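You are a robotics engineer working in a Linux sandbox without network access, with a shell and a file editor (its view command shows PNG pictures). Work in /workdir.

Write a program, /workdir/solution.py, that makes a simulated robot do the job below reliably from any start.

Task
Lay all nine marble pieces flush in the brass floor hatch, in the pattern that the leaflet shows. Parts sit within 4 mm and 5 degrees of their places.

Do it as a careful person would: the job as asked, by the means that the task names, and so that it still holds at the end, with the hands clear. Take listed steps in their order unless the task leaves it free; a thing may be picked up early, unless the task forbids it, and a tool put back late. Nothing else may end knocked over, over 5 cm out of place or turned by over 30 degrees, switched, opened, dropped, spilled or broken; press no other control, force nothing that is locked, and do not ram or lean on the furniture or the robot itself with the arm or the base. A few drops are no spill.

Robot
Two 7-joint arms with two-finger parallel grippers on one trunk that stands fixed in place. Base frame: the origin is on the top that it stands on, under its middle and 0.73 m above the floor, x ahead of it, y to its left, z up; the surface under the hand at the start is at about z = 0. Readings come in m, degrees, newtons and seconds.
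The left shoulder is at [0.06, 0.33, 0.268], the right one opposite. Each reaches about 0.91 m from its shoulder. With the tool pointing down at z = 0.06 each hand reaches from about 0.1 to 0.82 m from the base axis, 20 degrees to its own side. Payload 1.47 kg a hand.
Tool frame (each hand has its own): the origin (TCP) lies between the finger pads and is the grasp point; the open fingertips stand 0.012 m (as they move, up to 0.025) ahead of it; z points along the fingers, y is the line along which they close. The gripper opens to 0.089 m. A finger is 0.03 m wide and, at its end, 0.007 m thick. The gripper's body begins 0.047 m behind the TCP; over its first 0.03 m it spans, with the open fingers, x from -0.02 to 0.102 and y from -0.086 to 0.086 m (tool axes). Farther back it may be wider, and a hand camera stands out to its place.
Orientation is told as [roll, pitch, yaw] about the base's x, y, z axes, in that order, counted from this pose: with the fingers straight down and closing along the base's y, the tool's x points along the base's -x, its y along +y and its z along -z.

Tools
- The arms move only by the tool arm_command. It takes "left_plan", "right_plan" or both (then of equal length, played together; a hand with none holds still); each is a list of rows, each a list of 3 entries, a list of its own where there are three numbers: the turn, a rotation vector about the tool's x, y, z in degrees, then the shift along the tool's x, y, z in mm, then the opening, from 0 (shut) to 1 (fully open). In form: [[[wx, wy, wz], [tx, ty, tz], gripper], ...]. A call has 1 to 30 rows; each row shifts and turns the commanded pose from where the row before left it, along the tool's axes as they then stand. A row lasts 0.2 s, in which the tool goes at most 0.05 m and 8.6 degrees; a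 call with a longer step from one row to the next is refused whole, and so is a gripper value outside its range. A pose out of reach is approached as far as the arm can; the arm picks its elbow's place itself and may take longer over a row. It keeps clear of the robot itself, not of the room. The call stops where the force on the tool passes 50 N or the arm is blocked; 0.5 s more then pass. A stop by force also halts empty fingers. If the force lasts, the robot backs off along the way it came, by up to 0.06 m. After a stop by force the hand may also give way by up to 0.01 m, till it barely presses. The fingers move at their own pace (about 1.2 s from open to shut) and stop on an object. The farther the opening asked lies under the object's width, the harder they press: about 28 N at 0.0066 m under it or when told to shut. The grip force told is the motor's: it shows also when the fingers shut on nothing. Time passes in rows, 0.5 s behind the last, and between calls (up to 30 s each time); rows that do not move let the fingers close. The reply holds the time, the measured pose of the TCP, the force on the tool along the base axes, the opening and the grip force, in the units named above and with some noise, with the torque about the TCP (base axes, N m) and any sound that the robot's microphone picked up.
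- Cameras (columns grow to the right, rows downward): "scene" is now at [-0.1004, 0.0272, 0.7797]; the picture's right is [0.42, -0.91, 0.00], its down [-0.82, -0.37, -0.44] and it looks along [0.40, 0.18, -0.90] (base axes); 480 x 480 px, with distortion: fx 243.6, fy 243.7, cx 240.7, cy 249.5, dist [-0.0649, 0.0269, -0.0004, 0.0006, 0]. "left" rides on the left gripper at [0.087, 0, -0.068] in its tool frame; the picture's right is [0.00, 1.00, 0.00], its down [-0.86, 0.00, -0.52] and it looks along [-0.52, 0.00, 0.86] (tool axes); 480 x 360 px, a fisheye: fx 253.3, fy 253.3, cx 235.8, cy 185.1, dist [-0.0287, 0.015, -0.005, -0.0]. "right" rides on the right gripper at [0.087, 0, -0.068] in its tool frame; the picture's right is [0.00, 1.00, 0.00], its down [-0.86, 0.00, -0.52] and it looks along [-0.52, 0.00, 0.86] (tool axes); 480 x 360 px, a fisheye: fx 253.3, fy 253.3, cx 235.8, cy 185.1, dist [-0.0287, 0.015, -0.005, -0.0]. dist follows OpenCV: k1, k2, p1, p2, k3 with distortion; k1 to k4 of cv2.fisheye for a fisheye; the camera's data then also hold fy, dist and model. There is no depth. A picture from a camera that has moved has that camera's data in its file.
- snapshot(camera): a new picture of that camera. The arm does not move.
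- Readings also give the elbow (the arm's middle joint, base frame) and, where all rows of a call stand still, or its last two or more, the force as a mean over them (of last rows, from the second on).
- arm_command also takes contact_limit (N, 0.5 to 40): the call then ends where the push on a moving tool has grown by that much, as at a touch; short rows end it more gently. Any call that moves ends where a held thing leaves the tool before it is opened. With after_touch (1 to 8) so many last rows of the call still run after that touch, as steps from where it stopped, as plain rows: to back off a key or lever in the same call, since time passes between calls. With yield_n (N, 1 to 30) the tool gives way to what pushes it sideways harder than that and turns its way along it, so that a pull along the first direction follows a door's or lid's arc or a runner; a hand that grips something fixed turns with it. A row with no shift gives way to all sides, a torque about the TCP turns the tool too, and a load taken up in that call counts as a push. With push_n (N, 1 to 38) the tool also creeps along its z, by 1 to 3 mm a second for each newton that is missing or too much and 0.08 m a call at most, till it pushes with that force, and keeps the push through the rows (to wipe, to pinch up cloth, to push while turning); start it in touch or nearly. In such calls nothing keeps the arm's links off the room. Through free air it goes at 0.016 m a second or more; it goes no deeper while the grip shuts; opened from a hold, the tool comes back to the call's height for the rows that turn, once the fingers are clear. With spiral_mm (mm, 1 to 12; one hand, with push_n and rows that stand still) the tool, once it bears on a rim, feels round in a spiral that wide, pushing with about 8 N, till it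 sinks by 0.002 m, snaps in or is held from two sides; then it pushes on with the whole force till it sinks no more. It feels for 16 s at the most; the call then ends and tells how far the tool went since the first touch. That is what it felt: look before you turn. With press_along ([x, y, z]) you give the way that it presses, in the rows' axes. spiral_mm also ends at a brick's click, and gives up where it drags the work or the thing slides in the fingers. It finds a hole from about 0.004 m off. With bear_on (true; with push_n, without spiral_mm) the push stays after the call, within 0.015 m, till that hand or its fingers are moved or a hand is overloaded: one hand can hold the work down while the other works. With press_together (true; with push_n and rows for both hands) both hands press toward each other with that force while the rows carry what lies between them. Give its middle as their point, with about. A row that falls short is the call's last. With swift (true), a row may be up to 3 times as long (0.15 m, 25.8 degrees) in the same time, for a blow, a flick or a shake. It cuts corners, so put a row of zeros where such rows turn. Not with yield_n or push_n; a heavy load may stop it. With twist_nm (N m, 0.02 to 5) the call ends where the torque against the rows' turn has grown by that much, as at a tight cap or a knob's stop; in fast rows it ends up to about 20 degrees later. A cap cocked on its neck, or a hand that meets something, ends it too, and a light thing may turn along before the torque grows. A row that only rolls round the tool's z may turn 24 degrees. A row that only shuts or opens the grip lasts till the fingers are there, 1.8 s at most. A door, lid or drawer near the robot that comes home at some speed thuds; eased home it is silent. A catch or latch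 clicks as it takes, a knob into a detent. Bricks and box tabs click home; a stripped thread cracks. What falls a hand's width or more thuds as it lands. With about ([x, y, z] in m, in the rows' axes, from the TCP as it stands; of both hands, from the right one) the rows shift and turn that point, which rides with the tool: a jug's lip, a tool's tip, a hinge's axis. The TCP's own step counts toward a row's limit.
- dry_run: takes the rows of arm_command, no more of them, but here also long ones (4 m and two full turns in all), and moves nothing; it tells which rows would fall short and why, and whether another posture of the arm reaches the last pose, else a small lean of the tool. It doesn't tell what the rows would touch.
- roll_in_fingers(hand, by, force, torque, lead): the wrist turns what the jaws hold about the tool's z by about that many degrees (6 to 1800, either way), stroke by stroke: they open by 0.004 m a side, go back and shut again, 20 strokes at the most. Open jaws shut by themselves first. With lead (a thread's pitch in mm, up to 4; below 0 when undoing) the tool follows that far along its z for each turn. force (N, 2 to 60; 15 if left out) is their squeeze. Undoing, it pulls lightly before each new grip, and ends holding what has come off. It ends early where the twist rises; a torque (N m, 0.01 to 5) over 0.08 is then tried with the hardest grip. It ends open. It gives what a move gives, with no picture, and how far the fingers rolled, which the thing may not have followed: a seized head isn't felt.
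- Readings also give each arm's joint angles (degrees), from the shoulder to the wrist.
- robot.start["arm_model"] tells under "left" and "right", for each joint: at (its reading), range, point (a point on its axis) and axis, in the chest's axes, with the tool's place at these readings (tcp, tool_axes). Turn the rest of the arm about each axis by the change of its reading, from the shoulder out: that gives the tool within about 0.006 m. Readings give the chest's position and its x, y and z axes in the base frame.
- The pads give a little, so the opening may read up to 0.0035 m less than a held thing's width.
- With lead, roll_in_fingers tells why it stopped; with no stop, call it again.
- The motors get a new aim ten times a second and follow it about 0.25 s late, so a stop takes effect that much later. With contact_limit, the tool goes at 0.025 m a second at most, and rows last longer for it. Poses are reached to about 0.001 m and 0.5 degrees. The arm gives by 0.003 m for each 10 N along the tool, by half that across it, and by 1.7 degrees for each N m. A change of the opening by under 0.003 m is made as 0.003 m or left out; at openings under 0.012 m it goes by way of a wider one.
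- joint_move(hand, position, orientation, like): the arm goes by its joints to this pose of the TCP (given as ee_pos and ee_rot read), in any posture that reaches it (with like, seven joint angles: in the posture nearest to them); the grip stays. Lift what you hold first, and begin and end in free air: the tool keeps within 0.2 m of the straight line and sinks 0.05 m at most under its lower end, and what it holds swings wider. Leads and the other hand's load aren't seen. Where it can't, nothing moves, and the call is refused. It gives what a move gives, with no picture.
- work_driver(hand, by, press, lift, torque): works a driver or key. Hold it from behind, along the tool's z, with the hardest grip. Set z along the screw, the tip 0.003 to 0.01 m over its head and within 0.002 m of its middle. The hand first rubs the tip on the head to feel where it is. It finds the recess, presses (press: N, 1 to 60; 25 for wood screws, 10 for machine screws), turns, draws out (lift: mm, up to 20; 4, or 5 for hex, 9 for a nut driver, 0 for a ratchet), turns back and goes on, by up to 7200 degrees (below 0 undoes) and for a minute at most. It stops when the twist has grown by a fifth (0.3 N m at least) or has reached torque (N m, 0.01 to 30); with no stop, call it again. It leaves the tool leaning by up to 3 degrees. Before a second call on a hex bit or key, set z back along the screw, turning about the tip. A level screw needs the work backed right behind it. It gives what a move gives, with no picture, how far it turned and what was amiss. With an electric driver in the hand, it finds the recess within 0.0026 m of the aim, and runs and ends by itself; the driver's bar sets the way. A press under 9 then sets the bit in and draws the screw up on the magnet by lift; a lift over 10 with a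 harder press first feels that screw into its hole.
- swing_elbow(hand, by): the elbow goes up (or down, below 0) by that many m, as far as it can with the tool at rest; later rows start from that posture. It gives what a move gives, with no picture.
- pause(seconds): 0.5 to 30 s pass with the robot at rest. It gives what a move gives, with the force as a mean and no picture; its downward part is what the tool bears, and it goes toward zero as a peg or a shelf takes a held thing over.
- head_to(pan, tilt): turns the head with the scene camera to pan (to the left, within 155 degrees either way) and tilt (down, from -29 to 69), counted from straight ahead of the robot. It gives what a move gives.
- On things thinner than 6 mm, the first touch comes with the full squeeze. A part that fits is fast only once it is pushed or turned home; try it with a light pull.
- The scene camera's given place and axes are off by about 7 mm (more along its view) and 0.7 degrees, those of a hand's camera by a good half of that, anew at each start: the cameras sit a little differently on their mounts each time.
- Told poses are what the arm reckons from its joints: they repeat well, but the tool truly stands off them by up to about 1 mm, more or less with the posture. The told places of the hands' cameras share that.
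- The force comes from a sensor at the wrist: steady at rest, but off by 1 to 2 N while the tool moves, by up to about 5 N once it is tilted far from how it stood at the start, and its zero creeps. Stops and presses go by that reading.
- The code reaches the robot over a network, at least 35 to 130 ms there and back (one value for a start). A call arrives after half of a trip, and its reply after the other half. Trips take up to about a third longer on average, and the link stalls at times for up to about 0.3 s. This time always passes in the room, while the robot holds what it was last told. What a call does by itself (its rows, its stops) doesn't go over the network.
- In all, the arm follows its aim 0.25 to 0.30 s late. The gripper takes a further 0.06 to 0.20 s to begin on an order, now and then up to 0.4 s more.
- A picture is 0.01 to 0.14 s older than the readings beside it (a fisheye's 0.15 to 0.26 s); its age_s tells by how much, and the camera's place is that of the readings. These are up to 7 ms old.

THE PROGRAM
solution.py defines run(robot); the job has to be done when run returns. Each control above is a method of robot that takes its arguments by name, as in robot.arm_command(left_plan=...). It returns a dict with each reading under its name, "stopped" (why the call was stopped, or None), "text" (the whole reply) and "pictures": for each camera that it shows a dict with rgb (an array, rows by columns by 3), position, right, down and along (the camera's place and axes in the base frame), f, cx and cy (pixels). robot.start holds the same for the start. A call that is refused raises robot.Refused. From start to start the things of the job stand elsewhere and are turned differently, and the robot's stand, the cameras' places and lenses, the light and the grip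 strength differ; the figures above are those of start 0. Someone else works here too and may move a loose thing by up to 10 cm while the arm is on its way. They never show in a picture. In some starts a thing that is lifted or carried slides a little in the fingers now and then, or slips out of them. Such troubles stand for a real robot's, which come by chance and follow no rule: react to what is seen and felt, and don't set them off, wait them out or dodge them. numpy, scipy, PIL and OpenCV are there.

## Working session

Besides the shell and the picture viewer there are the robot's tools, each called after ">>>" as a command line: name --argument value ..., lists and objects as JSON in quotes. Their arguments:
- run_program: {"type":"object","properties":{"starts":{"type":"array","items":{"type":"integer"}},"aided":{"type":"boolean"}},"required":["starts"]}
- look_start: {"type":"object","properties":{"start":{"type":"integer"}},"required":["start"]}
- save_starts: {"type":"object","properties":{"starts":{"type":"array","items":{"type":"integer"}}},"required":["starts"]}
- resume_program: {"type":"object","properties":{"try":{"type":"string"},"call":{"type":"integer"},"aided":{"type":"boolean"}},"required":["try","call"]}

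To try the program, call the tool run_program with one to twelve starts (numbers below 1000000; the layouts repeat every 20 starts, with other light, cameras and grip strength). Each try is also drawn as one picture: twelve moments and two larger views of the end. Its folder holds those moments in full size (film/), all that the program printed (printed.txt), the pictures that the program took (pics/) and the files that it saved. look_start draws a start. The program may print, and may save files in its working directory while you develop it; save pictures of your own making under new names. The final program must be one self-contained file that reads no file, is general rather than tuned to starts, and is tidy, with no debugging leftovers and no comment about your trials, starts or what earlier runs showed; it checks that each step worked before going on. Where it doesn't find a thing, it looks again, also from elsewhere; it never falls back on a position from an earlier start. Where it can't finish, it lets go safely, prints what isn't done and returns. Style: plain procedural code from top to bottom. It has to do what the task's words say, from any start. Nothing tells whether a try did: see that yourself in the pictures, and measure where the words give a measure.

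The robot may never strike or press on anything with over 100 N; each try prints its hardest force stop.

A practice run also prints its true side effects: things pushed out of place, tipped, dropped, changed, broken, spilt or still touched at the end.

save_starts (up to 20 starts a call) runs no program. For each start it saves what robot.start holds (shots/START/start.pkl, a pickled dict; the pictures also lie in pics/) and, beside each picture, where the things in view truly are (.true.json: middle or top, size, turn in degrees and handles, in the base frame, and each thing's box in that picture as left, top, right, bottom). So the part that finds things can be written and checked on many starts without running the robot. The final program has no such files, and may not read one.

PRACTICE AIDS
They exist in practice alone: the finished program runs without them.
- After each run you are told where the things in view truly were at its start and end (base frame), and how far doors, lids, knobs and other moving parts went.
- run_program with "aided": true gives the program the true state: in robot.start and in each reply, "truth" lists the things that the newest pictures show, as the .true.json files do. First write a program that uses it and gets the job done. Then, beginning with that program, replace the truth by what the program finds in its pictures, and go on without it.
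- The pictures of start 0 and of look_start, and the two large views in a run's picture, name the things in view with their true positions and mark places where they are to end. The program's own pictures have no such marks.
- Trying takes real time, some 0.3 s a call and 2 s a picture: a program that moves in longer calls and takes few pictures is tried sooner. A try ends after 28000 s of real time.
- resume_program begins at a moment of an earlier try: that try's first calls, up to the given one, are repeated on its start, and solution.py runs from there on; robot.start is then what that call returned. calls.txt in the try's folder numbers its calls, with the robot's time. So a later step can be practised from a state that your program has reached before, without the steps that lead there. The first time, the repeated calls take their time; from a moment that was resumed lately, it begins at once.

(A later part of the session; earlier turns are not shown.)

```bash
cd /workdir && cat src/e_survey.py src/f_handle.py; cat hooks.py watch.py build.sh dev.py
```

```text
# ---------------------------------------------------------------- getting to know the table

STEPS = [("strip", [pose(62.5 * MM, 0, -THICK / 2, 90), pose(-62.5 * MM, 0, -THICK / 2, -90)]),
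         ("strip", [pose(0, 62.5 * MM, -THICK / 2, 180), pose(0, -62.5 * MM, -THICK / 2, 0)]),
         ("white", [pose(25 * MM, -25 * MM, -THICK / 2, -90), pose(-25 * MM, 25 * MM, -THICK / 2, 90)]),
         ("black", [pose(25 * MM, 25 * MM, -THICK / 2, 0), pose(-25 * MM, -25 * MM, -THICK / 2, 180)]),
         ("diamond", [pose(0, 0, -THICK / 2, 45)])]
# The nine places in the hatch's frame, as (step of the leaflet, kind, pose).
PLACES = [(number, kind, T) for number, (kind, poses) in enumerate(STEPS) for T in poses]
HATCH_DOUBT = [1.5 * MM, 1.5 * MM, 0.7 * MM, 0.1, 0.1, 0.5]


def laid_pieces():
    return [(PLACES[place][1], known["hatch"] @ T) for place, T in known["laid"].items()]


def missing(kind):
    """How many pieces of the kind are neither laid nor known to lie somewhere."""
    return sum(k == kind for _, k, _ in PLACES) - sum(k == kind for k, _ in laid_pieces() + known["loose"])


def spot_hatch(robot):
    """Finds the hatch and the leaflet with the head camera, turning the head if need be."""
    for direction in (None, (15, 62), (40, 55), (-20, 55), (10, 40)):
        if direction:
            known["reading"] = robot.head_to(pan=direction[0], tilt=direction[1])
        view = look_from_head(robot)
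        known["hatch"], known["leaflet"] = find_hatch(view), find_leaflet(view)
        if known["hatch"] is not None:
            return True
    return False


def follow_hatch(view):
    """Measures the hatch anew, searching the whole view if it has been moved. Tells whether it was seen."""
    T, support = fit([view], EDGES["hatch"], known["hatch"], HATCH_DOUBT)
    if support < 0.6:
        guess = find_hatch(view)
        if guess is None:
            return False
        guess = guess @ pose(yaw=90 * round(wrap(yaw_of(known["hatch"]) - yaw_of(guess)) / 90))
        T, support = fit([view], EDGES["hatch"], guess, [4 * MM, 4 * MM, 3 * MM, 0.1, 0.1, 2])
    if support > 0.5:
        known["hatch"] = level_pose(T, T[2, 3])
    return support > 0.5


def calibrate(robot, hand):
    """Measures the hand camera's mount on the hatch. Tells whether the views then agree."""
    take_turn(robot, hand)
    known["mount"][hand], views = np.eye(4), []
    for heading, height in ((45, 0.2), (0, 0.1), (90, 0.09), (135, 0.15)):
        x, y, _ = known["hatch"][:3, 3]
        if travel(robot, hand, upright(x, y, height, SIDE[hand] * heading), height):
            views.append(look(robot, hand))
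            if len(views) == 1 and not follow_hatch(views[0]):
                return False
    result = fit_mount(views, level_pose(known["hatch"], RIM_TOP))
    if result is None:
        return False
    mount, hatch = result
    fits = [fit([dict(view, pose=view["pose"] @ mount)], EDGES["hatch"], hatch, HATCH_DOUBT)[0] for view in views]
    known["mount"][hand], known["hatch"] = mount, level_pose(hatch, RIM_TOP)
    return max(np.hypot(*(T - hatch)[:2, 3]) for T in fits) < 1.5 * MM


def note_pieces(views, area=WORKSPACE):
    """Adds the missing pieces that the views show to the loose ones."""
    for kind in OUTLINE:
        if missing(kind) > 0:
            found = find_pieces(views, kind, missing(kind), laid_pieces() + known["loose"], area)
            known["loose"] += [(kind, T) for T in found]


def survey(robot, hand, shift=0.0):
    """Looks over the hand's side of the table from three places."""
    take_turn(robot, hand)
    views, side = [], SIDE[hand]
    for x, out in ((0.33, 0.17), (0.27, 0.3), (0.33, 0.43)):
        station = upright(x + shift, known["hatch"][1, 3] + side * (out - 2 * shift), 0.26, side * 90, 20)
        if travel(robot, hand, station, 0.2):
            views.append(look(robot, hand))
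    note_pieces(views)


# ---------------------------------------------------------------- choosing a piece and a grasp

WIDTH = {kind: np.ptp(outline[:, 1]) for kind, outline in OUTLINE.items()}
JAW_PLAY = 10 * MM
CARRY_HEIGHT = 0.078
LOOK_HEIGHTS = (0.12, 0.045)


def grasp_pose(kind, turn, offset=0.0, lean=0.0):
    """The tool's pose in a piece's frame. The fingertips take only the top of the piece, so that
    its lower half can enter the hatch; a leaning tool takes it deeper."""
    depth = 7 * MM if lean == 0 else 12 * MM
    tip = THICK / 2 - depth + 15 * MM * abs(np.sin(np.radians(lean)))
    return pose(yaw=turn) @ pose(offset, 0, tip, 0, lean) @ pose(z=fingertip_reach(WIDTH[kind])) @ DOWN


def finger_points(kind):
    """The room that the fingers need beside a piece, as points in the tool frame."""
    half, tip = WIDTH[kind] / 2, fingertip_reach(WIDTH[kind])
    pad = lattice((-15 * MM, 15 * MM), (half + MM, half + JAW_PLAY / 2 + 8 * MM), (tip, tip - 24 * MM), 6 * MM)
    return np.vstack([pad, pad * [1, -1, 1]])


def awkwardness(hand, tool):
    """0 for a tool pose with room to spare, more as it gets tight, infinite where it can't be."""
    body = apply(tool, HAND_BODY)
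    leaflet, reach, columns = room_by_leaflet(body), room_in_reach(hand, tool), room_by_robot(body)
    floor = body[:, 2].min() - 33 * MM
    if leaflet < 12 * MM or reach < 0 or columns < 0 or floor < 0:
        return np.inf
    wrist = abs(wrist_angle(hand, tool) - 180)
    shortfalls = [1 - leaflet / 0.06, 1 - reach / 0.04, 1 - columns / 0.04, 1 - floor / 0.025, (wrist - 155) / 40]
    return sum(max(0.0, s) for s in shortfalls) + np.hypot(*(tool[:3, 3] - SHOULDER[hand])[:2])


def grasps_of(index, leaning):
    """The grasps on a loose piece that have room for the fingers, as (cost, grasp)."""
    kind, T = known["loose"][index]
    others = laid_pieces() + known["loose"][:index] + known["loose"][index + 1:]
    turns = (0, 180) if kind == "strip" else (0, 90, 180, 270)
    offsets = ((0, 0.015, -0.015, 0.03, -0.03) if leaning else (0, 0.015, -0.015)) if kind == "strip" else (0,)
    grasps = []
    for turn in turns:
        for offset in offsets:
            for lean in (15, -15, 30, 45) if leaning else (0,):
                grasp = grasp_pose(kind, turn, offset, lean)
                room = room_by_pieces(apply(T @ grasp, finger_points(kind)), others)
                if room > 0:
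                    cost = 2 * max(0.0, 1 - room / (5 * MM)) + 60 * abs(offset) + abs(lean) / 30 + tilt_of(T) / 100
                    grasps.append((cost, grasp))
    return grasps


def plans_for(places):
    """Ways to get on with the given places, best first, as (piece, hand, grasp, place).

    A piece that can't be taken upright is first fetched to a better spot; its place is then None.
    """
    plans = []
    for index, (kind, T) in enumerate(known["loose"]):
        if kind != PLACES[places[0]][1]:
            continue
        for leaning in (False, True):
            for cost, grasp in grasps_of(index, leaning):
                for hand in SIDE:
                    pick = cost + awkwardness(hand, T @ grasp) + 0.3 * (hand != known["busy"])
                    plans.append((pick + 10, index, hand, grasp, None))
                    for place in () if leaning or pick == np.inf else places:
                        for turn in (0, 90, 180, 270) if kind == "diamond" else (0,):
                            put = awkwardness(hand, known["hatch"] @ PLACES[place][2] @ pose(yaw=turn) @ grasp)
                            plans.append((pick + put, index, hand, grasp, place))
    return [plan[1:] for plan in sorted(plans, key=lambda plan: plan[0]) if plan[0] < np.inf]


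# ---------------------------------------------------------------- picking

def sight_piece(views, index):
    """Measures a loose piece anew. Tells whether it still lies where it was thought to."""
    kind, before = known["loose"][index]
    T, support = fit_piece(views, kind, before, any_way_round=kind != "diamond" and len(views) == 1)
    if support < 0.6 or max(contrast(view, kind, T) for view in views) < 0.4:
        del known["loose"][index]
        note_pieces(views[-1:], before[:2, 3] + np.array([[-0.16], [0.16]]))
        return False
    known["loose"][index] = (kind, T)
    return mismatch(before, T) < 20 * MM


def holding(hand, kind):
    return abs(reading(hand, "gripper_width") - WIDTH[kind] + MM) < 4 * MM


def pick(robot, hand, index, grasp):
    """Takes a piece that the hand hovers over. Gives its pose in the tool frame, or None."""
    kind = known["loose"][index][0]
    views = [look(robot, hand)]
    if not sight_piece(views, index):
        return None
    move(robot, hand, [backed_off(known["loose"][index][1] @ grasp, LOOK_HEIGHTS[1])], WIDTH[kind] + JAW_PLAY, settle=3)
    views.append(look(robot, hand))
    if not sight_piece(views[1:], index) or not sight_piece(views, index):
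        return None
    T = known["loose"][index][1]
    tool = T @ grasp
    move(robot, hand, [backed_off(tool, 14 * MM)], step=15 * MM, contact_limit=4)
    creep(robot, hand, [tool])
    if mismatch(tool_pose(hand), tool) < 4 * MM:
        set_opening(robot, hand, WIDTH[kind] - 12 * MM)
        if holding(hand, kind):
            slide = step_of(inverse(tool) @ tool_pose(hand)) * [1, 0, 1, 0, 1, 0]
            del known["loose"][index]
            move(robot, hand, [backed_off(known["aim"][hand], 12 * MM)], step=6 * MM)
            return inverse(grasp @ nudge(slide))
    set_opening(robot, hand, WIDTH[kind] + JAW_PLAY)
    move(robot, hand, [backed_off(known["aim"][hand], LOOK_HEIGHTS[1])])
    return None


def sight_held(view, kind, held):
    """Measures how the piece sits in the fingers, which let it slide and pivot only along their pads."""
    tool, axes = view["tool"], np.abs(held[:3, :3].T)
    best = (None, 0.45)
    for slide, pivot, bonus in ((0.5 * MM, 0.5, 0.0), (4 * MM, 6, -0.05)):
        doubt = np.concatenate([axes @ [slide, 0.7 * MM, slide], axes @ [0.4, pivot, 0.5]])
        T, support = fit([view], EDGES[kind], tool @ held, doubt)
        if support + bonus > best[1]:
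            best = (inverse(tool) @ T, support + bonus)
    return best[0]


def let_go(robot, hand, kind):
    set_opening(robot, hand, WIDTH[kind] + 8 * MM)
    move(robot, hand, [backed_off(known["aim"][hand], 30 * MM)], step=15 * MM)


def set_aside(robot, hand, kind, held):
    """Puts the held piece down on the nearest free spot where it is easy to take upright."""
    now = known["aim"][hand] @ held
    things = [footprint(k, T) for k, T in known["loose"]] + [apply(known["hatch"], at_height(RIM_OUTER * SQUARE, 0))[:, :2]]
    spots = []
    for x in np.arange(0.18, 0.45, 0.015):
        for y in known["hatch"][1, 3] + np.arange(-0.36, 0.36, 0.015):
            for yaw in (yaw_of(now), yaw_of(now) + wrap(90 - yaw_of(now), 180)):
                T = pose(x, y, THICK, yaw)
                room = min(gap_between(footprint(kind, T), other) for other in things)
                if room > 22 * MM:
                    ease = min(awkwardness(h, T @ grasp_pose(kind, turn)) for h in SIDE for turn in (0, 180))
                    spots.append((ease + awkwardness(hand, T @ inverse(held)) + 3 * mismatch(now, T) - 10 * min(room, 0.04), T))
    for _, T in sorted(spots, key=lambda spot: spot[0])[:40:4]:
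        tool = T @ inverse(held)
        if travel(robot, hand, raised(tool, 30 * MM), tool[2, 3] + 40 * MM, apply(held, corners(kind)), [tool]):
            break
        if not holding(hand, kind):
            return
    move(robot, hand, [raised(known["aim"][hand], THICK / 2 - 2 * MM - (known["aim"][hand] @ held)[2, 3])],
         step=2 * MM, contact_limit=2.5)
    if holding(hand, kind):
        known["loose"].append((kind, tool_pose(hand) @ held))
    let_go(robot, hand, kind)


# ---------------------------------------------------------------- laying

def resting_pose(place):
    """A piece's place, shifted a little toward the rim to leave room for the pieces after it."""
    _, kind, T = PLACES[place]
    outward = np.sign(np.round(T[:2, 3], 4)) * (0.9 * MM if kind == "strip" else 1.1 * MM)
    return pose(*outward) @ T


def room_in_hatch(kind, T):
    """The smallest gap from a piece posed in the hatch's frame to the rim and to the laid pieces."""
    outline = footprint(kind, T)
    gaps = [gap_between(outline, footprint(PLACES[place][1], other)) for place, other in known["laid"].items()]
    return min(gaps + [RIM_INNER - np.abs(outline).max()])


def entry_pose(place):
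    """The pose near a place that leaves the widest gap all round, and that gap."""
    _, kind, T = PLACES[place]
    shifts = np.arange(-12, 13) * 0.25 * MM
    options = [(room_in_hatch(kind, pose(x, y) @ T), x, y) for x in shifts for y in shifts]
    room, x, y = max(options, key=lambda o: min(o[0], 2 * MM) - 0.05 * np.hypot(o[1], o[2]))
    return pose(x, y) @ T, room


def sight_laid(views, place):
    """Measures a piece that lies in the hatch. Gives its pose in the hatch's frame and its support."""
    kind = PLACES[place][1]
    top = EDGES[kind][EDGES[kind][:, 2, 2] > 0]
    T, support = fit(views, top, known["hatch"] @ known["laid"][place], [0.8 * MM, 0.8 * MM, 0, 0, 0, 1])
    return inverse(known["hatch"]) @ T, support


def lay(robot, hand, kind, held, place):
    """Brings the held piece into its place. Tells whether it was let go inside the hatch."""
    entry, _ = entry_pose(place)
    turns = (0, 90, 180, 270) if kind == "diamond" else (0,)
    spin = min((pose(yaw=turn) for turn in turns),
               key=lambda S: awkwardness(hand, known["hatch"] @ entry @ S @ inverse(held)))
    height, hover = 38 * MM + THICK - 16 * MM, []
    for attempt in range(10):
        tool = known["hatch"] @ entry @ spin @ inverse(held)
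        if attempt == 0 or mismatch(raised(tool, height), known["aim"][hand]) > 35 * MM:
            height = 38 * MM
            arrived = travel(robot, hand, raised(tool, height), CARRY_HEIGHT, apply(held, corners(kind)), [raised(tool, 8 * MM)])
        else:
            height = THICK + 4 * MM
            arrived = move(robot, hand, [raised(tool, height + 3 * MM), raised(tool, height)], step=10 * MM, settle=1)
        if not holding(hand, kind):
            return False
        if not arrived:
            break
        view = look(robot, hand)
        seen = sight_held(view, kind, held)
        if seen is None:
            break
        held = seen
        if not follow_hatch(cover(view, apply(view["tool"] @ held, corners(kind)))):
            break
        tool = known["hatch"] @ entry @ spin @ inverse(held)
        tips = box([-15 * MM, 15 * MM], [0.0], [fingertip_reach(WIDTH[kind])])
        drop = THICK / 2 - apply(inverse(held), tips)[:, 2].min() + 0.7 * MM
        if tilt_of(tool) > 6 or drop > THICK - 4 * MM:
            break
        if mismatch(raised(tool, THICK + 4 * MM), known["aim"][hand]) > 2.5 * MM:
            continue
        rest = known["hatch"] @ resting_pose(place) @ spin @ inverse(held)
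        creep(robot, hand, [raised(tool, THICK + 2 * MM), raised(tool, drop + 3 * MM), raised(rest, drop)])
        if not holding(hand, kind):
            return False
        inside = inverse(known["hatch"]) @ tool_pose(hand) @ held @ inverse(spin)
        if inside[2, 3] < THICK / 2 - 3 * MM:
            let_go(robot, hand, kind)
            known["laid"][place] = level_pose(inside, -THICK / 2)
            return True
        move(robot, hand, [raised(known["aim"][hand], 6 * MM)])
    move(robot, hand, [raised(known["aim"][hand], max(0.0, CARRY_HEIGHT - known["aim"][hand][2, 3]))])
    set_aside(robot, hand, kind, held)
    return False


def inspect(robot, hand):
    """Looks at the hatch and measures the laid pieces."""
    heading = heading_of(known["aim"][hand])
    above = upright(*known["hatch"][:2, 3], 0.105, heading) @ pose(x=-0.02)
    travel(robot, hand, above, CARRY_HEIGHT)
    view = look(robot, hand)
    follow_hatch(view)
    for place in known["laid"]:
        known["laid"][place], support = sight_laid([view], place)


# ---------------------------------------------------------------- the job

def work_on(robot, places):
    """One try at getting a piece into one of the places."""
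    kind = PLACES[places[0]][1]
    for index, hand, grasp, place in plans_for(places)[:30]:
        take_turn(robot, hand)
        known["busy"] = hand
        tool = known["loose"][index][1] @ grasp
        known["opening"][hand] = WIDTH[kind] + JAW_PLAY
        if travel(robot, hand, backed_off(tool, LOOK_HEIGHTS[0]), 0.11, onward=[tool]):
            break
    else:
        return
    held = pick(robot, hand, index, grasp)
    if held is None:
        return
    if place is None:
        set_aside(robot, hand, kind, held)
    elif lay(robot, hand, kind, held, place):
        inspect(robot, hand)


def run(robot):
    known.update(reading=robot.start, leaflet=None, loose=[], laid={}, busy="left",
                 opening={hand: FULL_OPENING for hand in SIDE}, mount={hand: np.eye(4) for hand in SIDE})
    known["aim"] = {hand: tool_pose(hand) for hand in SIDE}
    for hand in SIDE:
        park(robot, hand)
    spot_hatch(robot)
    for hand in ("right", "left"):
        calibrate(robot, hand)
        survey(robot, hand)
    for _ in range(20):
        todo = [place for place in range(len(PLACES)) if place not in known["laid"]]
        if not todo:
            break
        work_on(robot, [place for place in todo if PLACES[place][0] == PLACES[todo[0]][0]])
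    for hand in SIDE:
        park(robot, hand)


# ---- development recorder
import pickle as _pk, time as _tm, traceback as _tb, sys as _sys
_LOG=[]; _N=[0]; _TRUTH=[None]
_KIND={'amber border strip':'strip','white marble tile':'white','black marble tile':'black','amber diamond':'diamond','floor hatch':'hatch','leaflet':'leaflet'}
def _d(T):
    if isinstance(T,np.ndarray) and T.shape==(4,4):
        if T[2,2]<0: T=T@DOWN
        e=Rotation.from_matrix(T[:3,:3]).as_euler('xyz',degrees=True)
        return '[%.1f %.1f %.1f|y%.1f r%.1f p%.1f]'%(*(T[:3,3]*1000),e[2],e[0],e[1])
    if isinstance(T,dict): return 'view%s'%T.get('n','') if 'image' in T else '{'+', '.join('%s:%s'%(k,_d(v)) for k,v in T.items())+'}'
    if isinstance(T,(list,tuple)): return '('+', '.join(_d(x) for x in T)+')'
    if isinstance(T,(float,np.floating)): return '%.4g'%T
    if isinstance(T,np.ndarray): return 'arr'
    if hasattr(T,'Refused'): return ''
    return str(T)
class _Rob:
    def __init__(s,r): s.r=r; s.start=r.start; s.Refused=r.Refused
    def __getattr__(s,name):
        def f(**kw):
            out=getattr(s.r,name)(**kw); _N[0]+=1
            if name=='snapshot':
                h=kw['camera']
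                _LOG.append(dict(n=_N[0],hand=h,tag=_sys._getframe(2).f_code.co_name,pic=out['pictures'][h],truth=out.get('truth'),r={k:v for k,v in known['reading'].items() if k not in('pictures','text','truth')},
                    known=_pk.loads(_pk.dumps({k:v for k,v in known.items() if k!='reading'}))))
                if out.get('truth'):
                    now={}
                    for t in out['truth']:
                        if t['name'] in _KIND: now[(_KIND[t['name']],tuple(t['centre']),t['yaw'],t['tilt'])]=1
                    if _TRUTH[0] is None: _TRUTH[0]={}
                    new=[k for k in now if k not in _TRUTH[0]]; _TRUTH[0].update(now)
                    if new: print('   #%d TRUTH'%_N[0],new)
            elif name=='dry_run':
                if 'fall short' in out['text']: print('   #%d dry'%_N[0],out['text'][:200])
            elif name in('arm_command','joint_move'):
                h=kw.get('hand') or ('left' if 'left_plan' in kw else 'right')
                if out['stopped'] or 'sound' in out['text'] or 'heard' in out['text'] or 'fall short' in out['text'] or 'fell short' in out['text']:
                    print('   #%d'%_N[0],name,h,out[h+'_ee_pos'],'w',out[h+'_gripper_width'],'F',out[h+'_wrist_force'],(out['stopped'] or '')[:110],[l for l in out['text'].split('\n') if 'sound' in l or 'heard' in l or 'short' in l])
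            return out
        return f
def _watch(name,after=None):
    g=globals()[name]
    def f(*a,**k):
        r=g(*a,**k)
        print('#%d'%_N[0],name,_d([x for x in a if not isinstance(x,_Rob)]),'->',_d(r),after() if after else '')
        return r
    globals()[name]=f
_make=make_view
def make_view(*a,**k):
    return dict(_make(*a,**k),n=_N[0])
for _n,_a in _WATCH: 
    if _n in globals(): _watch(_n,_a)
_run=run
def run(robot):
    t=_tm.time()
    try: _run(_Rob(robot))
    except Exception: print(_tb.format_exc())
    print('END calls',_N[0],'real',round(_tm.time()-t),'laid',_d({p:inverse(PLACES[p][2])@T for p,T in known['laid'].items()}))
    for l in _LOG: l['pic']=dict(l['pic'],rgb=cv2.imencode('.png',l['pic']['rgb'])[1])
    _pk.dump(_LOG,open('log.pkl','wb'))
    print(' '*3000)

_WATCH=[('spot_hatch',lambda:_d([known['hatch'],known['leaflet']])),('calibrate',lambda:_d([known['mount'],known['hatch']])),('note_pieces',lambda:_d(known['loose'])),
 ('sight_piece',None),('fit_piece_',None),('pick',None),('sight_held',None),('follow_hatch',lambda:_d(known['hatch'])),('entry_pose',None),('sight_laid',None),('lay',lambda:_d(list(known['laid'].values())[-1:])),('set_aside',lambda:_d(known['loose'][-1:])),
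 ('creep',lambda:_d(tool_pose(known['busy']))+' w%.4f'%reading(known['busy'],'gripper_width')),('work_on',lambda:'='*20)]
#!/bin/bash
cd /workdir; cat src/[a-z]_*.py > solution.py
if [ "$1" = dev ]; then cat watch.py hooks.py >> solution.py; fi
python3 -m py_compile solution.py && wc -l solution.py
import pickle,glob,time,json
from PIL import Image
for f in sorted(glob.glob('/workdir/src/[a-z]_*.py')): exec(compile(open(f).read(),f,'exec'))
DOWN=np.diag([-1.,1,-1,1])
def tool_of(r,h):
    a=r[h+'_ee_rot']; return pose(*r[h+'_ee_pos'],yaw=a[2],pitch=a[1],roll=a[0])@DOWN
def lview(l,mount=np.eye(4)):
    h=l['hand']
    if h=='scene': return make_view(l['pic'])
    return make_view(l['pic'],mount,tool_of(l['r'],h),l['r'][h+'_gripper_width'])
def draw(view,items,S=3,crop=None,mask=True):
    im=cv2.resize(view['image'],None,fx=S,fy=S,interpolation=cv2.INTER_CUBIC).clip(0,255).astype(np.uint8)
    if mask:
        c,_=cv2.findContours(cv2.resize(view['clear'],None,fx=S,fy=S,interpolation=cv2.INTER_NEAREST),cv2.RETR_LIST,cv2.CHAIN_APPROX_NONE); cv2.drawContours(im,c,-1,(0,160,255),1)
    for edges,T in items:
        e=trace(view,edges,T,3)[3]
        for u in to_pixels(view,apply(T,e[:,0])): cv2.circle(im,tuple(np.round(((u+0.5)*S-0.5)*8).astype(int)),8,(0,255,0),-1,cv2.LINE_AA,3)
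    if crop:
        u=(to_pixels(view,items[0][1][:3,3])*S).astype(int); im=np.pad(im,((crop,crop),(crop,crop),(0,0))); u=np.clip(u,0,[im.shape[1]-2*crop,im.shape[0]-2*crop]); im=im[u[1]:u[1]+2*crop,u[0]:u[0]+2*crop]
    return im
def sheet(ims,n,name='v/a.png'):
    ims=list(ims); ims+=[ims[0]*0]*(-len(ims)%n)
    Image.fromarray(np.vstack([np.hstack(ims[i:i+n]) for i in range(0,len(ims),n)])).save('/workdir/'+name)
def desc(T):
    e=Rotation.from_matrix(T[:3,:3]).as_euler('xyz',degrees=True)
    return '[%.2f %.2f %.2f] yaw %.2f roll %.2f pitch %.2f'%(*(T[:3,3]*1000),e[2],e[0],e[1])
KIND={'amber border strip':'strip','white marble tile':'white','black marble tile':'black','amber diamond':'diamond'}
```

```bash
cd /workdir && grep -v '^ *$' runs/006_start16/printed.txt | cut -c1-260 | head -150
```

```text
   #5 TRUTH [('hatch', (0.347, 0.068, 0.011), 173.0, 0), ('strip', (0.231, 0.28, 0.016), -90.0, 0), ('white', (0.247, -0.106, 0.016), 6.0, 0), ('strip', (0.287, 0.28, 0.016), 90.0, 0), ('black', (0.324, -0.224, 0.016), 48.0, 0), ('strip', (0.343, 0.28, 0.016),
#5 spot_hatch () -> True ([356.0 60.0 22.0|y-9.0 r0.0 p0.0], [510.0 -4.0 0.0|y3.0 r0.0 p0.0])
   #9 TRUTH [('leaflet', (0.585, 0.011, 0.133), -90.0, 0)]
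#9 follow_hatch (view9) -> True [353.6 64.0 20.8|y-7.7 r0.0 p0.0]
#18 calibrate (right) -> True ({left:[0.0 0.0 0.0|y0.0 r0.0 p0.0], right:[-0.1 -0.4 -2.3|y0.1 r0.1 p0.1]}, [347.3 66.7 22.0|y-7.5 r0.0 p0.0])
#27 note_pieces ((view21, view24, view27)) -> None ((white, [373.5 -121.0 14.6|y55.6 r-0.0 p-0.0]), (white, [247.3 -108.2 15.6|y6.3 r0.0 p0.0]), (black, [231.7 -255.6 15.4|y-8.6 r-0.0 p-0.0]), (black, [324.3 -227.2 14.5|y48.4 r-0.0 p0.0]), (diamond, [313.4 -16
#33 follow_hatch (view33) -> True [348.4 68.4 22.9|y-7.3 r0.0 p0.0]
#42 calibrate (left) -> True ({left:[0.1 2.1 -6.7|y0.1 r-0.2 p0.1], right:[-0.1 -0.4 -2.3|y0.1 r0.1 p0.1]}, [346.6 68.2 22.0|y-7.3 r0.0 p0.0])
#51 note_pieces ((view45, view48, view51)) -> None ((white, [373.5 -121.0 14.6|y55.6 r-0.0 p-0.0]), (white, [247.3 -108.2 15.6|y6.3 r0.0 p0.0]), (black, [231.7 -255.6 15.4|y-8.6 r-0.0 p-0.0]), (black, [324.3 -227.2 14.5|y48.4 r-0.0 p0.0]), (diamond, [313.4 -16
#54 sight_piece ((view54), 7) -> True 
#56 sight_piece ((view56), 7) -> True 
#56 sight_piece ((view54, view56), 7) -> True 
#58 creep (left, ([286.6 280.8 42.0|y89.9 r0.0 p0.0])) -> True [286.9 280.3 40.9|y89.9 r0.1 p-0.2] w0.0344
#60 pick (left, 7, [0.0 0.0 25.9|y0.0 r0.0 p0.0]) -> [-0.5 0.0 24.8|y0.0 r0.0 p0.2] 
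#60 entry_pose (1) -> ([-62.0 0.0 -8.0|y-90.0 r0.0 p0.0], 0.0017) 
   #63 TRUTH [('strip', (0.285, 0.077, 0.051), -97.0, 0)]
#63 sight_held (view63, strip, [-0.5 0.0 24.8|y0.0 r0.0 p0.2]) -> [0.9 -1.0 24.0|y-0.1 r0.1 p0.6] 
#63 follow_hatch (view63) -> True [346.4 67.6 21.7|y-7.3 r0.0 p0.0]
   #65 TRUTH [('strip', (0.286, 0.074, 0.032), -97.0, 0)]
#65 sight_held (view65, strip, [0.9 -1.0 24.0|y-0.1 r0.1 p0.6]) -> [-0.1 -0.5 26.4|y-0.1 r0.2 p-0.4] 
#65 follow_hatch (view65) -> True [346.8 68.0 21.3|y-7.2 r0.0 p0.0]
   #67 TRUTH [('strip', (0.286, 0.076, 0.034), -97.0, 1)]
#67 sight_held (view67, strip, [-0.1 -0.5 26.4|y-0.1 r0.2 p-0.4]) -> [-0.3 -0.4 26.3|y-0.1 r0.2 p-0.3] 
#67 follow_hatch (view67) -> True [346.8 67.9 21.8|y-7.2 r0.0 p0.0]
#68 creep (left, ([285.6 75.8 58.1|y-97.4 r0.2 p0.3], [285.6 75.8 50.5|y-97.4 r0.2 p0.3], [284.2 76.0 47.5|y-97.4 r0.2 p0.3])) -> True [284.6 75.6 47.4|y-97.5 r0.0 p0.4] w0.0245
#70 lay (left, strip, [-0.5 0.0 24.8|y0.0 r0.0 p0.2], 1) -> True ([-63.1 -0.3 -8.0|y-90.1 r0.0 p0.0])
   #73 TRUTH [('strip', (0.287, 0.076, 0.014), -97.0, 0)]
#73 follow_hatch (view73) -> True [346.6 67.8 21.9|y-7.3 r0.0 p0.0]
#73 sight_laid ((view73), 1) -> ([-61.1 0.3 -8.0|y-90.0 r0.0 p0.0], 0.9624) 
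#73 work_on ((0, 1)) -> None ====================
#76 sight_piece ((view76), 7) -> True 
#78 sight_piece ((view78), 7) -> True 
#78 sight_piece ((view76, view78), 7) -> True 
#80 creep (left, ([343.3 280.0 42.9|y-90.1 r-1.9 p1.0])) -> True [343.8 279.8 42.3|y-90.2 r-1.8 p1.0] w0.0347
#82 pick (left, 7, [0.0 0.0 25.9|y0.0 r0.0 p0.0]) -> [0.1 0.0 25.3|y0.0 r0.0 p-0.0] 
#82 entry_pose (0) -> ([62.0 0.0 -8.0|y90.0 r0.0 p0.0], 0.0017) 
   #85 TRUTH [('strip', (0.408, 0.06, 0.05), 83.0, 2)]
#85 sight_held (view85, strip, [0.1 0.0 25.3|y0.0 r0.0 p-0.0]) -> [-0.8 0.2 25.4|y-0.0 r0.0 p0.1] 
#85 follow_hatch (view85) -> True [346.6 68.3 22.5|y-7.3 r0.0 p0.0]
   #87 TRUTH [('strip', (0.408, 0.06, 0.033), 83.0, 2)]
#87 sight_held (view87, strip, [-0.8 0.2 25.4|y-0.0 r0.0 p0.1]) -> [-0.4 0.5 25.6|y-0.2 r-0.0 p-0.1] 
#87 follow_hatch (view87) -> True [346.5 68.1 22.7|y-7.3 r0.0 p0.0]
#88 creep (left, ([408.4 59.8 58.3|y82.5 r-0.0 p0.1], [408.4 59.8 51.3|y82.5 r-0.0 p0.1], [409.8 59.6 48.3|y82.5 r-0.0 p0.1])) -> True [409.4 59.3 47.9|y82.6 r0.0 p-0.2] w0.0245
#90 lay (left, strip, [0.1 0.0 25.3|y0.0 r0.0 p-0.0], 0) -> True ([63.0 -0.2 -8.0|y90.1 r0.0 p0.0])
   #93 TRUTH [('strip', (0.408, 0.06, 0.014), 83.0, 0)]
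#93 follow_hatch (view93) -> True [346.2 68.0 22.0|y-7.3 r0.0 p0.0]
#93 sight_laid ((view93), 1) -> ([-60.9 0.6 -8.0|y-90.0 r0.0 p0.0], 0.966) 
#93 sight_laid ((view93), 0) -> ([61.1 0.4 -8.0|y90.2 r0.0 p0.0], 0.9676) 
#93 work_on ((0)) -> None ====================
#96 sight_piece ((view96), 6) -> True 
#98 sight_piece ((view98), 6) -> True 
#98 sight_piece ((view96, view98), 6) -> True 
#100 creep (left, ([398.4 280.4 42.7|y-90.1 r-0.0 p0.0])) -> True [398.4 279.6 42.2|y-90.3 r-0.1 p0.2] w0.0347
#102 pick (left, 6, [0.0 0.0 25.9|y0.0 r0.0 p0.0]) -> [0.7 0.0 25.6|y0.0 r0.0 p-0.2] 
#102 entry_pose (2) -> ([0.0 63.8 -8.0|y180.0 r0.0 p0.0], -0.0001062) 
   #105 TRUTH [('strip', (0.354, 0.131, 0.05), 173.0, 0)]
#105 sight_held (view105, strip, [0.7 0.0 25.6|y0.0 r0.0 p-0.2]) -> [-1.7 -0.6 27.9|y-0.0 r0.0 p-0.6] 
#105 follow_hatch (view105) -> True [346.2 68.7 21.7|y-7.4 r0.0 p0.0]
   #107 TRUTH [('strip', (0.357, 0.131, 0.034), 173.0, 0)]
#107 sight_held (view107, strip, [-1.7 -0.6 27.9|y-0.0 r0.0 p-0.6]) -> [-1.5 -0.8 27.8|y-0.0 r0.0 p-0.7] 
#107 follow_hatch (view107) -> True [346.6 68.0 22.7|y-7.3 r0.0 p0.0]
   #108 arm_command left [0.3567, 0.1298, 0.0558] w 0.0245 F [-0.1, 0.1, -0.3] stopped in row 5 (left hand): the force on the tool changed by as much as was asked; the commanded pose now li []
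#108 creep (left, ([355.8 130.3 60.5|y172.6 r0.0 p0.7], [355.8 130.3 51.5|y172.6 r0.0 p0.7], [355.7 129.9 48.5|y172.6 r0.0 p0.7])) -> False [356.7 129.8 55.8|y172.6 r-0.1 p0.8] w0.0245
   #111 TRUTH [('strip', (0.357, 0.13, 0.036), 173.0, 1)]
#111 sight_held (view111, strip, [-1.5 -0.8 27.8|y-0.0 r0.0 p-0.7]) -> [-1.5 -0.6 27.8|y0.0 r-0.0 p-0.5] 
#111 follow_hatch (view111) -> True [346.3 67.9 22.6|y-7.4 r0.0 p0.0]
   #112 arm_command left [0.3559, 0.13, 0.0557] w 0.0245 F [0.2, 0.5, -1.2] stopped in row 8 (left hand): the force on the tool changed by as much as was asked; the commanded pose now li []
#112 creep (left, ([355.6 130.4 60.4|y172.6 r-0.0 p0.5], [355.6 130.4 51.4|y172.6 r-0.0 p0.5], [355.6 130.0 48.4|y172.6 r-0.0 p0.5])) -> False [355.9 130.0 55.7|y172.6 r-0.1 p0.7] w0.0245
#115 sight_held (view115, strip, [-1.5 -0.6 27.8|y0.0 r-0.0 p-0.5]) -> [-1.6 -0.6 27.6|y-0.1 r-0.0 p-0.4] 
#115 follow_hatch (view115) -> True [346.4 68.2 22.7|y-7.3 r0.0 p0.0]
   #116 arm_command left [0.3558, 0.1304, 0.0557] w 0.0245 F [0.4, 0.3, -1.5] stopped in row 7 (left hand): the force on the tool changed by as much as was asked; the commanded pose now li []
#116 creep (left, ([355.9 130.6 60.3|y172.6 r-0.0 p0.4], [355.9 130.6 51.4|y172.6 r-0.0 p0.4], [355.8 130.3 48.4|y172.6 r-0.0 p0.4])) -> False [355.8 130.4 55.7|y172.6 r-0.2 p0.7] w0.0245
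   #119 TRUTH [('strip', (0.408, 0.06, 0.014), 82.0, 0), ('strip', (0.357, 0.13, 0.036), 173.0, 0)]
#119 sight_held (view119, strip, [-1.6 -0.6 27.6|y-0.1 r-0.0 p-0.4]) -> [-1.7 -0.6 27.4|y-0.1 r-0.0 p-0.4] 
#119 follow_hatch (view119) -> True [346.3 68.1 23.4|y-7.3 r0.0 p0.0]
   #120 arm_command left [0.3563, 0.1299, 0.0543] w 0.0245 F [0.1, 0.3, -1.6] stopped in row 7 (left hand): the force on the tool changed by as much as was asked; the commanded pose now li []
#120 creep (left, ([355.8 130.5 60.8|y172.6 r-0.0 p0.4], [355.8 130.5 52.1|y172.6 r-0.0 p0.4], [355.7 130.2 49.1|y172.6 r-0.0 p0.4])) -> False [356.3 129.9 54.3|y172.7 r0.1 p0.3] w0.0245
#122 lay (left, strip, [0.7 0.0 25.6|y0.0 r0.0 p-0.2], 2) -> True ([0.5 63.2 -8.0|y-179.9 r0.0 p0.0])
   #125 TRUTH [('strip', (0.286, 0.075, 0.014), -97.0, 0), ('strip', (0.409, 0.059, 0.014), 82.0, 0), ('strip', (0.356, 0.129, 0.014), 173.0, 0)]
#125 follow_hatch (view125) -> True [346.3 67.8 21.9|y-7.3 r0.0 p0.0]
#125 sight_laid ((view125), 1) -> ([-62.0 0.4 -8.0|y-89.0 r0.0 p0.0], 0.7705) 
#125 sight_laid ((view125), 0) -> ([61.9 0.2 -8.0|y89.7 r0.0 p0.0], 0.9039) 
#125 sight_laid ((view125), 2) -> ([0.0 61.9 -8.0|y-179.5 r0.0 p-0.0], 0.8877) 
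#125 work_on ((2, 3)) -> None ====================
#128 sight_piece ((view128), 5) -> True 
#130 sight_piece ((view130), 5) -> True 
#130 sight_piece ((view128, view130), 5) -> True 
#132 creep (left, ([233.0 280.1 43.1|y-90.1 r-6.7 p0.9])) -> True [233.7 280.1 43.2|y-90.1 r-6.8 p0.9] w0.0347
#134 pick (left, 5, [0.0 0.0 25.9|y0.0 r0.0 p0.0]) -> [-0.0 0.0 26.1|y0.0 r0.0 p-0.0] 
#134 entry_pose (3) -> ([0.5 -63.5 -8.0|y0.0 r0.0 p0.0], 0.0002991) 
   #138 TRUTH [('strip', (0.339, 0.004, 0.05), -7.0, 7)]
#138 sight_held (view138, strip, [-0.0 0.0 26.1|y0.0 r0.0 p-0.0]) -> [-0.1 0.8 26.2|y0.2 r-0.1 p0.0] 
#138 follow_hatch (view138) -> True [346.9 68.1 22.4|y-7.2 r0.0 p0.0]
   #140 TRUTH [('strip', (0.34, 0.004, 0.033), -7.0, 7)]
#140 sight_held (view140, strip, [-0.1 0.8 26.2|y0.2 r-0.1 p0.0]) -> [2.6 -0.3 23.9|y0.1 r-0.3 p1.4] 
#140 follow_hatch (view140) -> True [346.8 68.2 22.4|y-7.3 r0.0 p0.0]
   #142 TRUTH [('strip', (0.343, 0.005, 0.031), -7.0, 7)]
#142 sight_held (view142, strip, [2.6 -0.3 23.9|y0.1 r-0.3 p1.4]) -> [4.0 0.3 27.2|y-0.1 r-0.3 p-2.4] 
#142 follow_hatch (view142) -> True [346.9 67.9 22.4|y-7.3 r0.0 p0.0]
   #144 TRUTH [('strip', (0.344, 0.004, 0.034), -7.0, 7)]
#144 sight_held (view144, strip, [4.0 0.3 27.2|y-0.1 r-0.3 p-2.4]) -> [4.0 0.3 27.3|y-0.1 r-0.3 p-2.4] 
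#144 follow_hatch (view144) -> True [347.0 68.0 22.2|y-7.3 r0.0 p0.0]
   #145 arm_command left [0.3449, 0.003, 0.06] w 0.0248 F [0.0, 0.2, -0.7] stopped in row 3 (left hand): the force on the tool changed by as much as was asked; the commanded pose now li []
#145 creep (left, ([344.6 4.1 59.3|y-7.4 r-0.3 p2.4], [344.6 4.1 51.4|y-7.4 r-0.3 p2.4], [344.1 4.3 48.4|y-7.4 r-0.3 p2.4])) -> False [344.9 3.0 60.0|y-7.4 r-0.4 p2.2] w0.0248
#148 sight_held (view148, strip, [4.0 0.3 27.3|y-0.1 r-0.3 p-2.4]) -> [3.8 0.2 27.3|y-0.1 r-0.4 p-2.5] 
#148 follow_hatch (view148) -> True [347.0 68.1 22.2|y-7.3 r0.0 p0.0]
   #149 arm_command left [0.3448, 0.0033, 0.0598] w 0.0248 F [0.0, 0.4, 0.3] stopped in row 4 (left hand): the force on the tool changed by as much as was asked; the commanded pose now li []
#149 creep (left, ([344.3 4.4 59.3|y-7.4 r-0.4 p2.5], [344.3 4.4 51.5|y-7.4 r-0.4 p2.5], [343.9 4.5 48.5|y-7.4 r-0.4 p2.5])) -> False [344.8 3.3 59.8|y-7.4 r-0.4 p2.1] w0.0248
   #152 TRUTH [('strip', (0.344, 0.005, 0.034), -7.0, 7)]
#152 sight_held (view152, strip, [3.8 0.2 27.3|y-0.1 r-0.4 p-2.5]) -> [3.9 0.6 27.4|y-0.1 r-0.4 p-2.5] 
#152 follow_hatch (view152) -> True [346.9 68.3 22.4|y-7.3 r0.0 p0.0]
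   #153 arm_command left [0.3444, 0.0039, 0.0598] w 0.0248 F [0.7, 0.0, -0.6] stopped in row 3 (left hand): the force on the tool changed by as much as was asked; the commanded pose now li []
#153 creep (left, ([344.4 4.2 59.6|y-7.4 r-0.4 p2.5], [344.4 4.2 51.7|y-7.4 r-0.4 p2.5], [343.9 4.4 48.7|y-7.4 r-0.4 p2.5])) -> False [344.4 3.9 59.8|y-7.4 r-0.4 p2.2] w0.0248
   #156 TRUTH [('strip', (0.344, 0.005, 0.034), -7.0, 6)]
#156 sight_held (view156, strip, [3.9 0.6 27.4|y-0.1 r-0.4 p-2.5]) -> [3.9 0.3 27.4|y-0.1 r-0.5 p-2.5] 
#156 follow_hatch (view156) -> True [347.0 68.2 22.4|y-7.3 r0.0 p0.0]
   #157 arm_command left [0.3443, 0.0038, 0.0597] w 0.0248 F [0.3, 0.6, -1.2] stopped in row 5 (left hand): the force on the tool changed by as much as was asked; the commanded pose now li []
#157 creep (left, ([344.5 4.5 59.6|y-7.4 r-0.5 p2.5], [344.5 4.5 51.7|y-7.4 r-0.5 p2.5], [344.0 4.6 48.7|y-7.4 r-0.5 p2.5])) -> False [344.3 3.8 59.7|y-7.4 r-0.3 p2.3] w0.0248
   #160 TRUTH [('strip', (0.344, 0.004, 0.034), -7.0, 6)]
#160 sight_held (view160, strip, [3.9 0.3 27.4|y-0.1 r-0.5 p-2.5]) -> [3.8 0.6 27.3|y-0.1 r-0.5 p-2.6] 
#160 follow_hatch (view160) -> True [347.0 68.2 22.4|y-7.3 r0.0 p0.0]
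   #161 arm_command left [0.3449, 0.0037, 0.0601] w 0.0248 F [0.0, 0.3, -0.2] stopped in row 4 (left hand): the force on the tool changed by as much as was asked; the commanded pose now li []
#161 creep (left, ([344.3 4.2 59.5|y-7.4 r-0.5 p2.6], [344.3 4.2 51.7|y-7.4 r-0.5 p2.6], [343.9 4.3 48.7|y-7.4 r-0.5 p2.6])) -> False [344.9 3.7 60.1|y-7.4 r-0.5 p2.6] w0.0248
   #164 TRUTH [('strip', (0.343, 0.004, 0.034), -7.0, 6)]
#164 sight_held (view164, strip, [3.8 0.6 27.3|y-0.1 r-0.5 p-2.6]) -> [3.8 0.3 27.5|y-0.2 r-0.5 p-2.7] 
#164 follow_hatch (view164) -> True [347.0 68.1 22.1|y-7.2 r0.0 p0.0]
   #165 arm_command left [0.3446, 0.0032, 0.0598] w 0.0248 F [0.3, 0.2, -1.3] stopped in row 4 (left hand): the force on the tool changed by as much as was asked; the commanded pose now li []
#165 creep (left, ([344.5 4.4 59.4|y-7.4 r-0.6 p2.7], [344.5 4.4 51.4|y-7.4 r-0.6 p2.7], [344.0 4.5 48.4|y-7.4 r-0.6 p2.7])) -> False [344.6 3.2 59.8|y-7.4 r-0.4 p2.8] w0.0248
   #168 TRUTH [('strip', (0.343, 0.005, 0.034), -7.0, 6)]
#168 sight_held (view168, strip, [3.8 0.3 27.5|y-0.2 r-0.5 p-2.7]) -> [3.8 0.4 27.5|y-0.2 r-0.6 p-3.0] 
#168 follow_hatch (view168) -> True [346.9 68.2 22.2|y-7.3 r0.0 p0.0]
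   #169 arm_command left [0.3448, 0.0036, 0.0595] w 0.0248 F [0.3, 0.3, -1.3] stopped in row 5 (left hand): the force on the tool changed by as much as was asked; the commanded pose now li []
#169 creep (left, ([344.5 4.4 59.4|y-7.5 r-0.6 p3.0], [344.5 4.4 51.5|y-7.5 r-0.6 p3.0], [344.0 4.5 48.5|y-7.5 r-0.6 p3.0])) -> False [344.8 3.6 59.5|y-7.4 r-0.6 p2.9] w0.0248
   #174 arm_command left [0.2466, 0.2162, 0.0446] w 0.0248 F [0.2, 0.2, -1.1] stopped in row 16 (left hand): the force on the tool changed by as much as was asked; the commanded pose now l []
#176 set_aside (left, strip, [3.8 0.4 27.5|y-0.2 r-0.6 p-3.0]) -> None ((strip, [241.5 217.0 17.3|y-7.2 r-0.0 p-0.1]))
#176 lay (left, strip, [-0.0 0.0 26.1|y0.0 r0.0 p-0.0], 3) -> False ([0.0 61.9 -8.0|y-179.5 r0.0 p-0.0])
#176 work_on ((3)) -> None ====================
   #179 TRUTH [('strip', (0.246, 0.216, 0.016), -7.0, 0)]
#179 sight_piece ((view179), 5) -> True 
#181 sight_piece ((view181), 5) -> True 
#181 sight_piece ((view179, view181), 5) -> True 
#183 creep (left, ([245.2 216.8 41.5|y172.4 r-0.0 p0.0])) -> True [245.3 216.1 41.1|y172.2 r0.1 p0.0] w0.0347
#185 pick (left, 5, [0.0 0.0 25.9|y180.0 r0.0 p0.0]) -> [-0.3 0.0 25.7|y180.0 r0.0 p-0.0] 
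#185 entry_pose (3) -> ([0.5 -63.5 -8.0|y0.0 r0.0 p0.0], 0.0002991) 
   #188 TRUTH [('strip', (0.34, 0.004, 0.052), -7.0, 0)]
#188 sight_held (view188, strip, [-0.3 0.0 25.7|y180.0 r0.0 p-0.0]) -> [-0.3 -0.7 25.7|y-179.8 r0.1 p-0.1] 
#188 follow_hatch (view188) -> True [346.3 67.6 21.2|y-7.4 r0.0 p0.0]
   #190 TRUTH [('strip', (0.339, 0.003, 0.033), -7.0, 0)]
#190 sight_held (view190, strip, [-0.3 -0.7 25.7|y-179.8 r0.1 p-0.1]) -> [-0.7 -0.6 25.9|y-180.0 r0.1 p0.0] 
#190 follow_hatch (view190) -> True [346.3 68.2 21.9|y-7.4 r0.0 p0.0]
```

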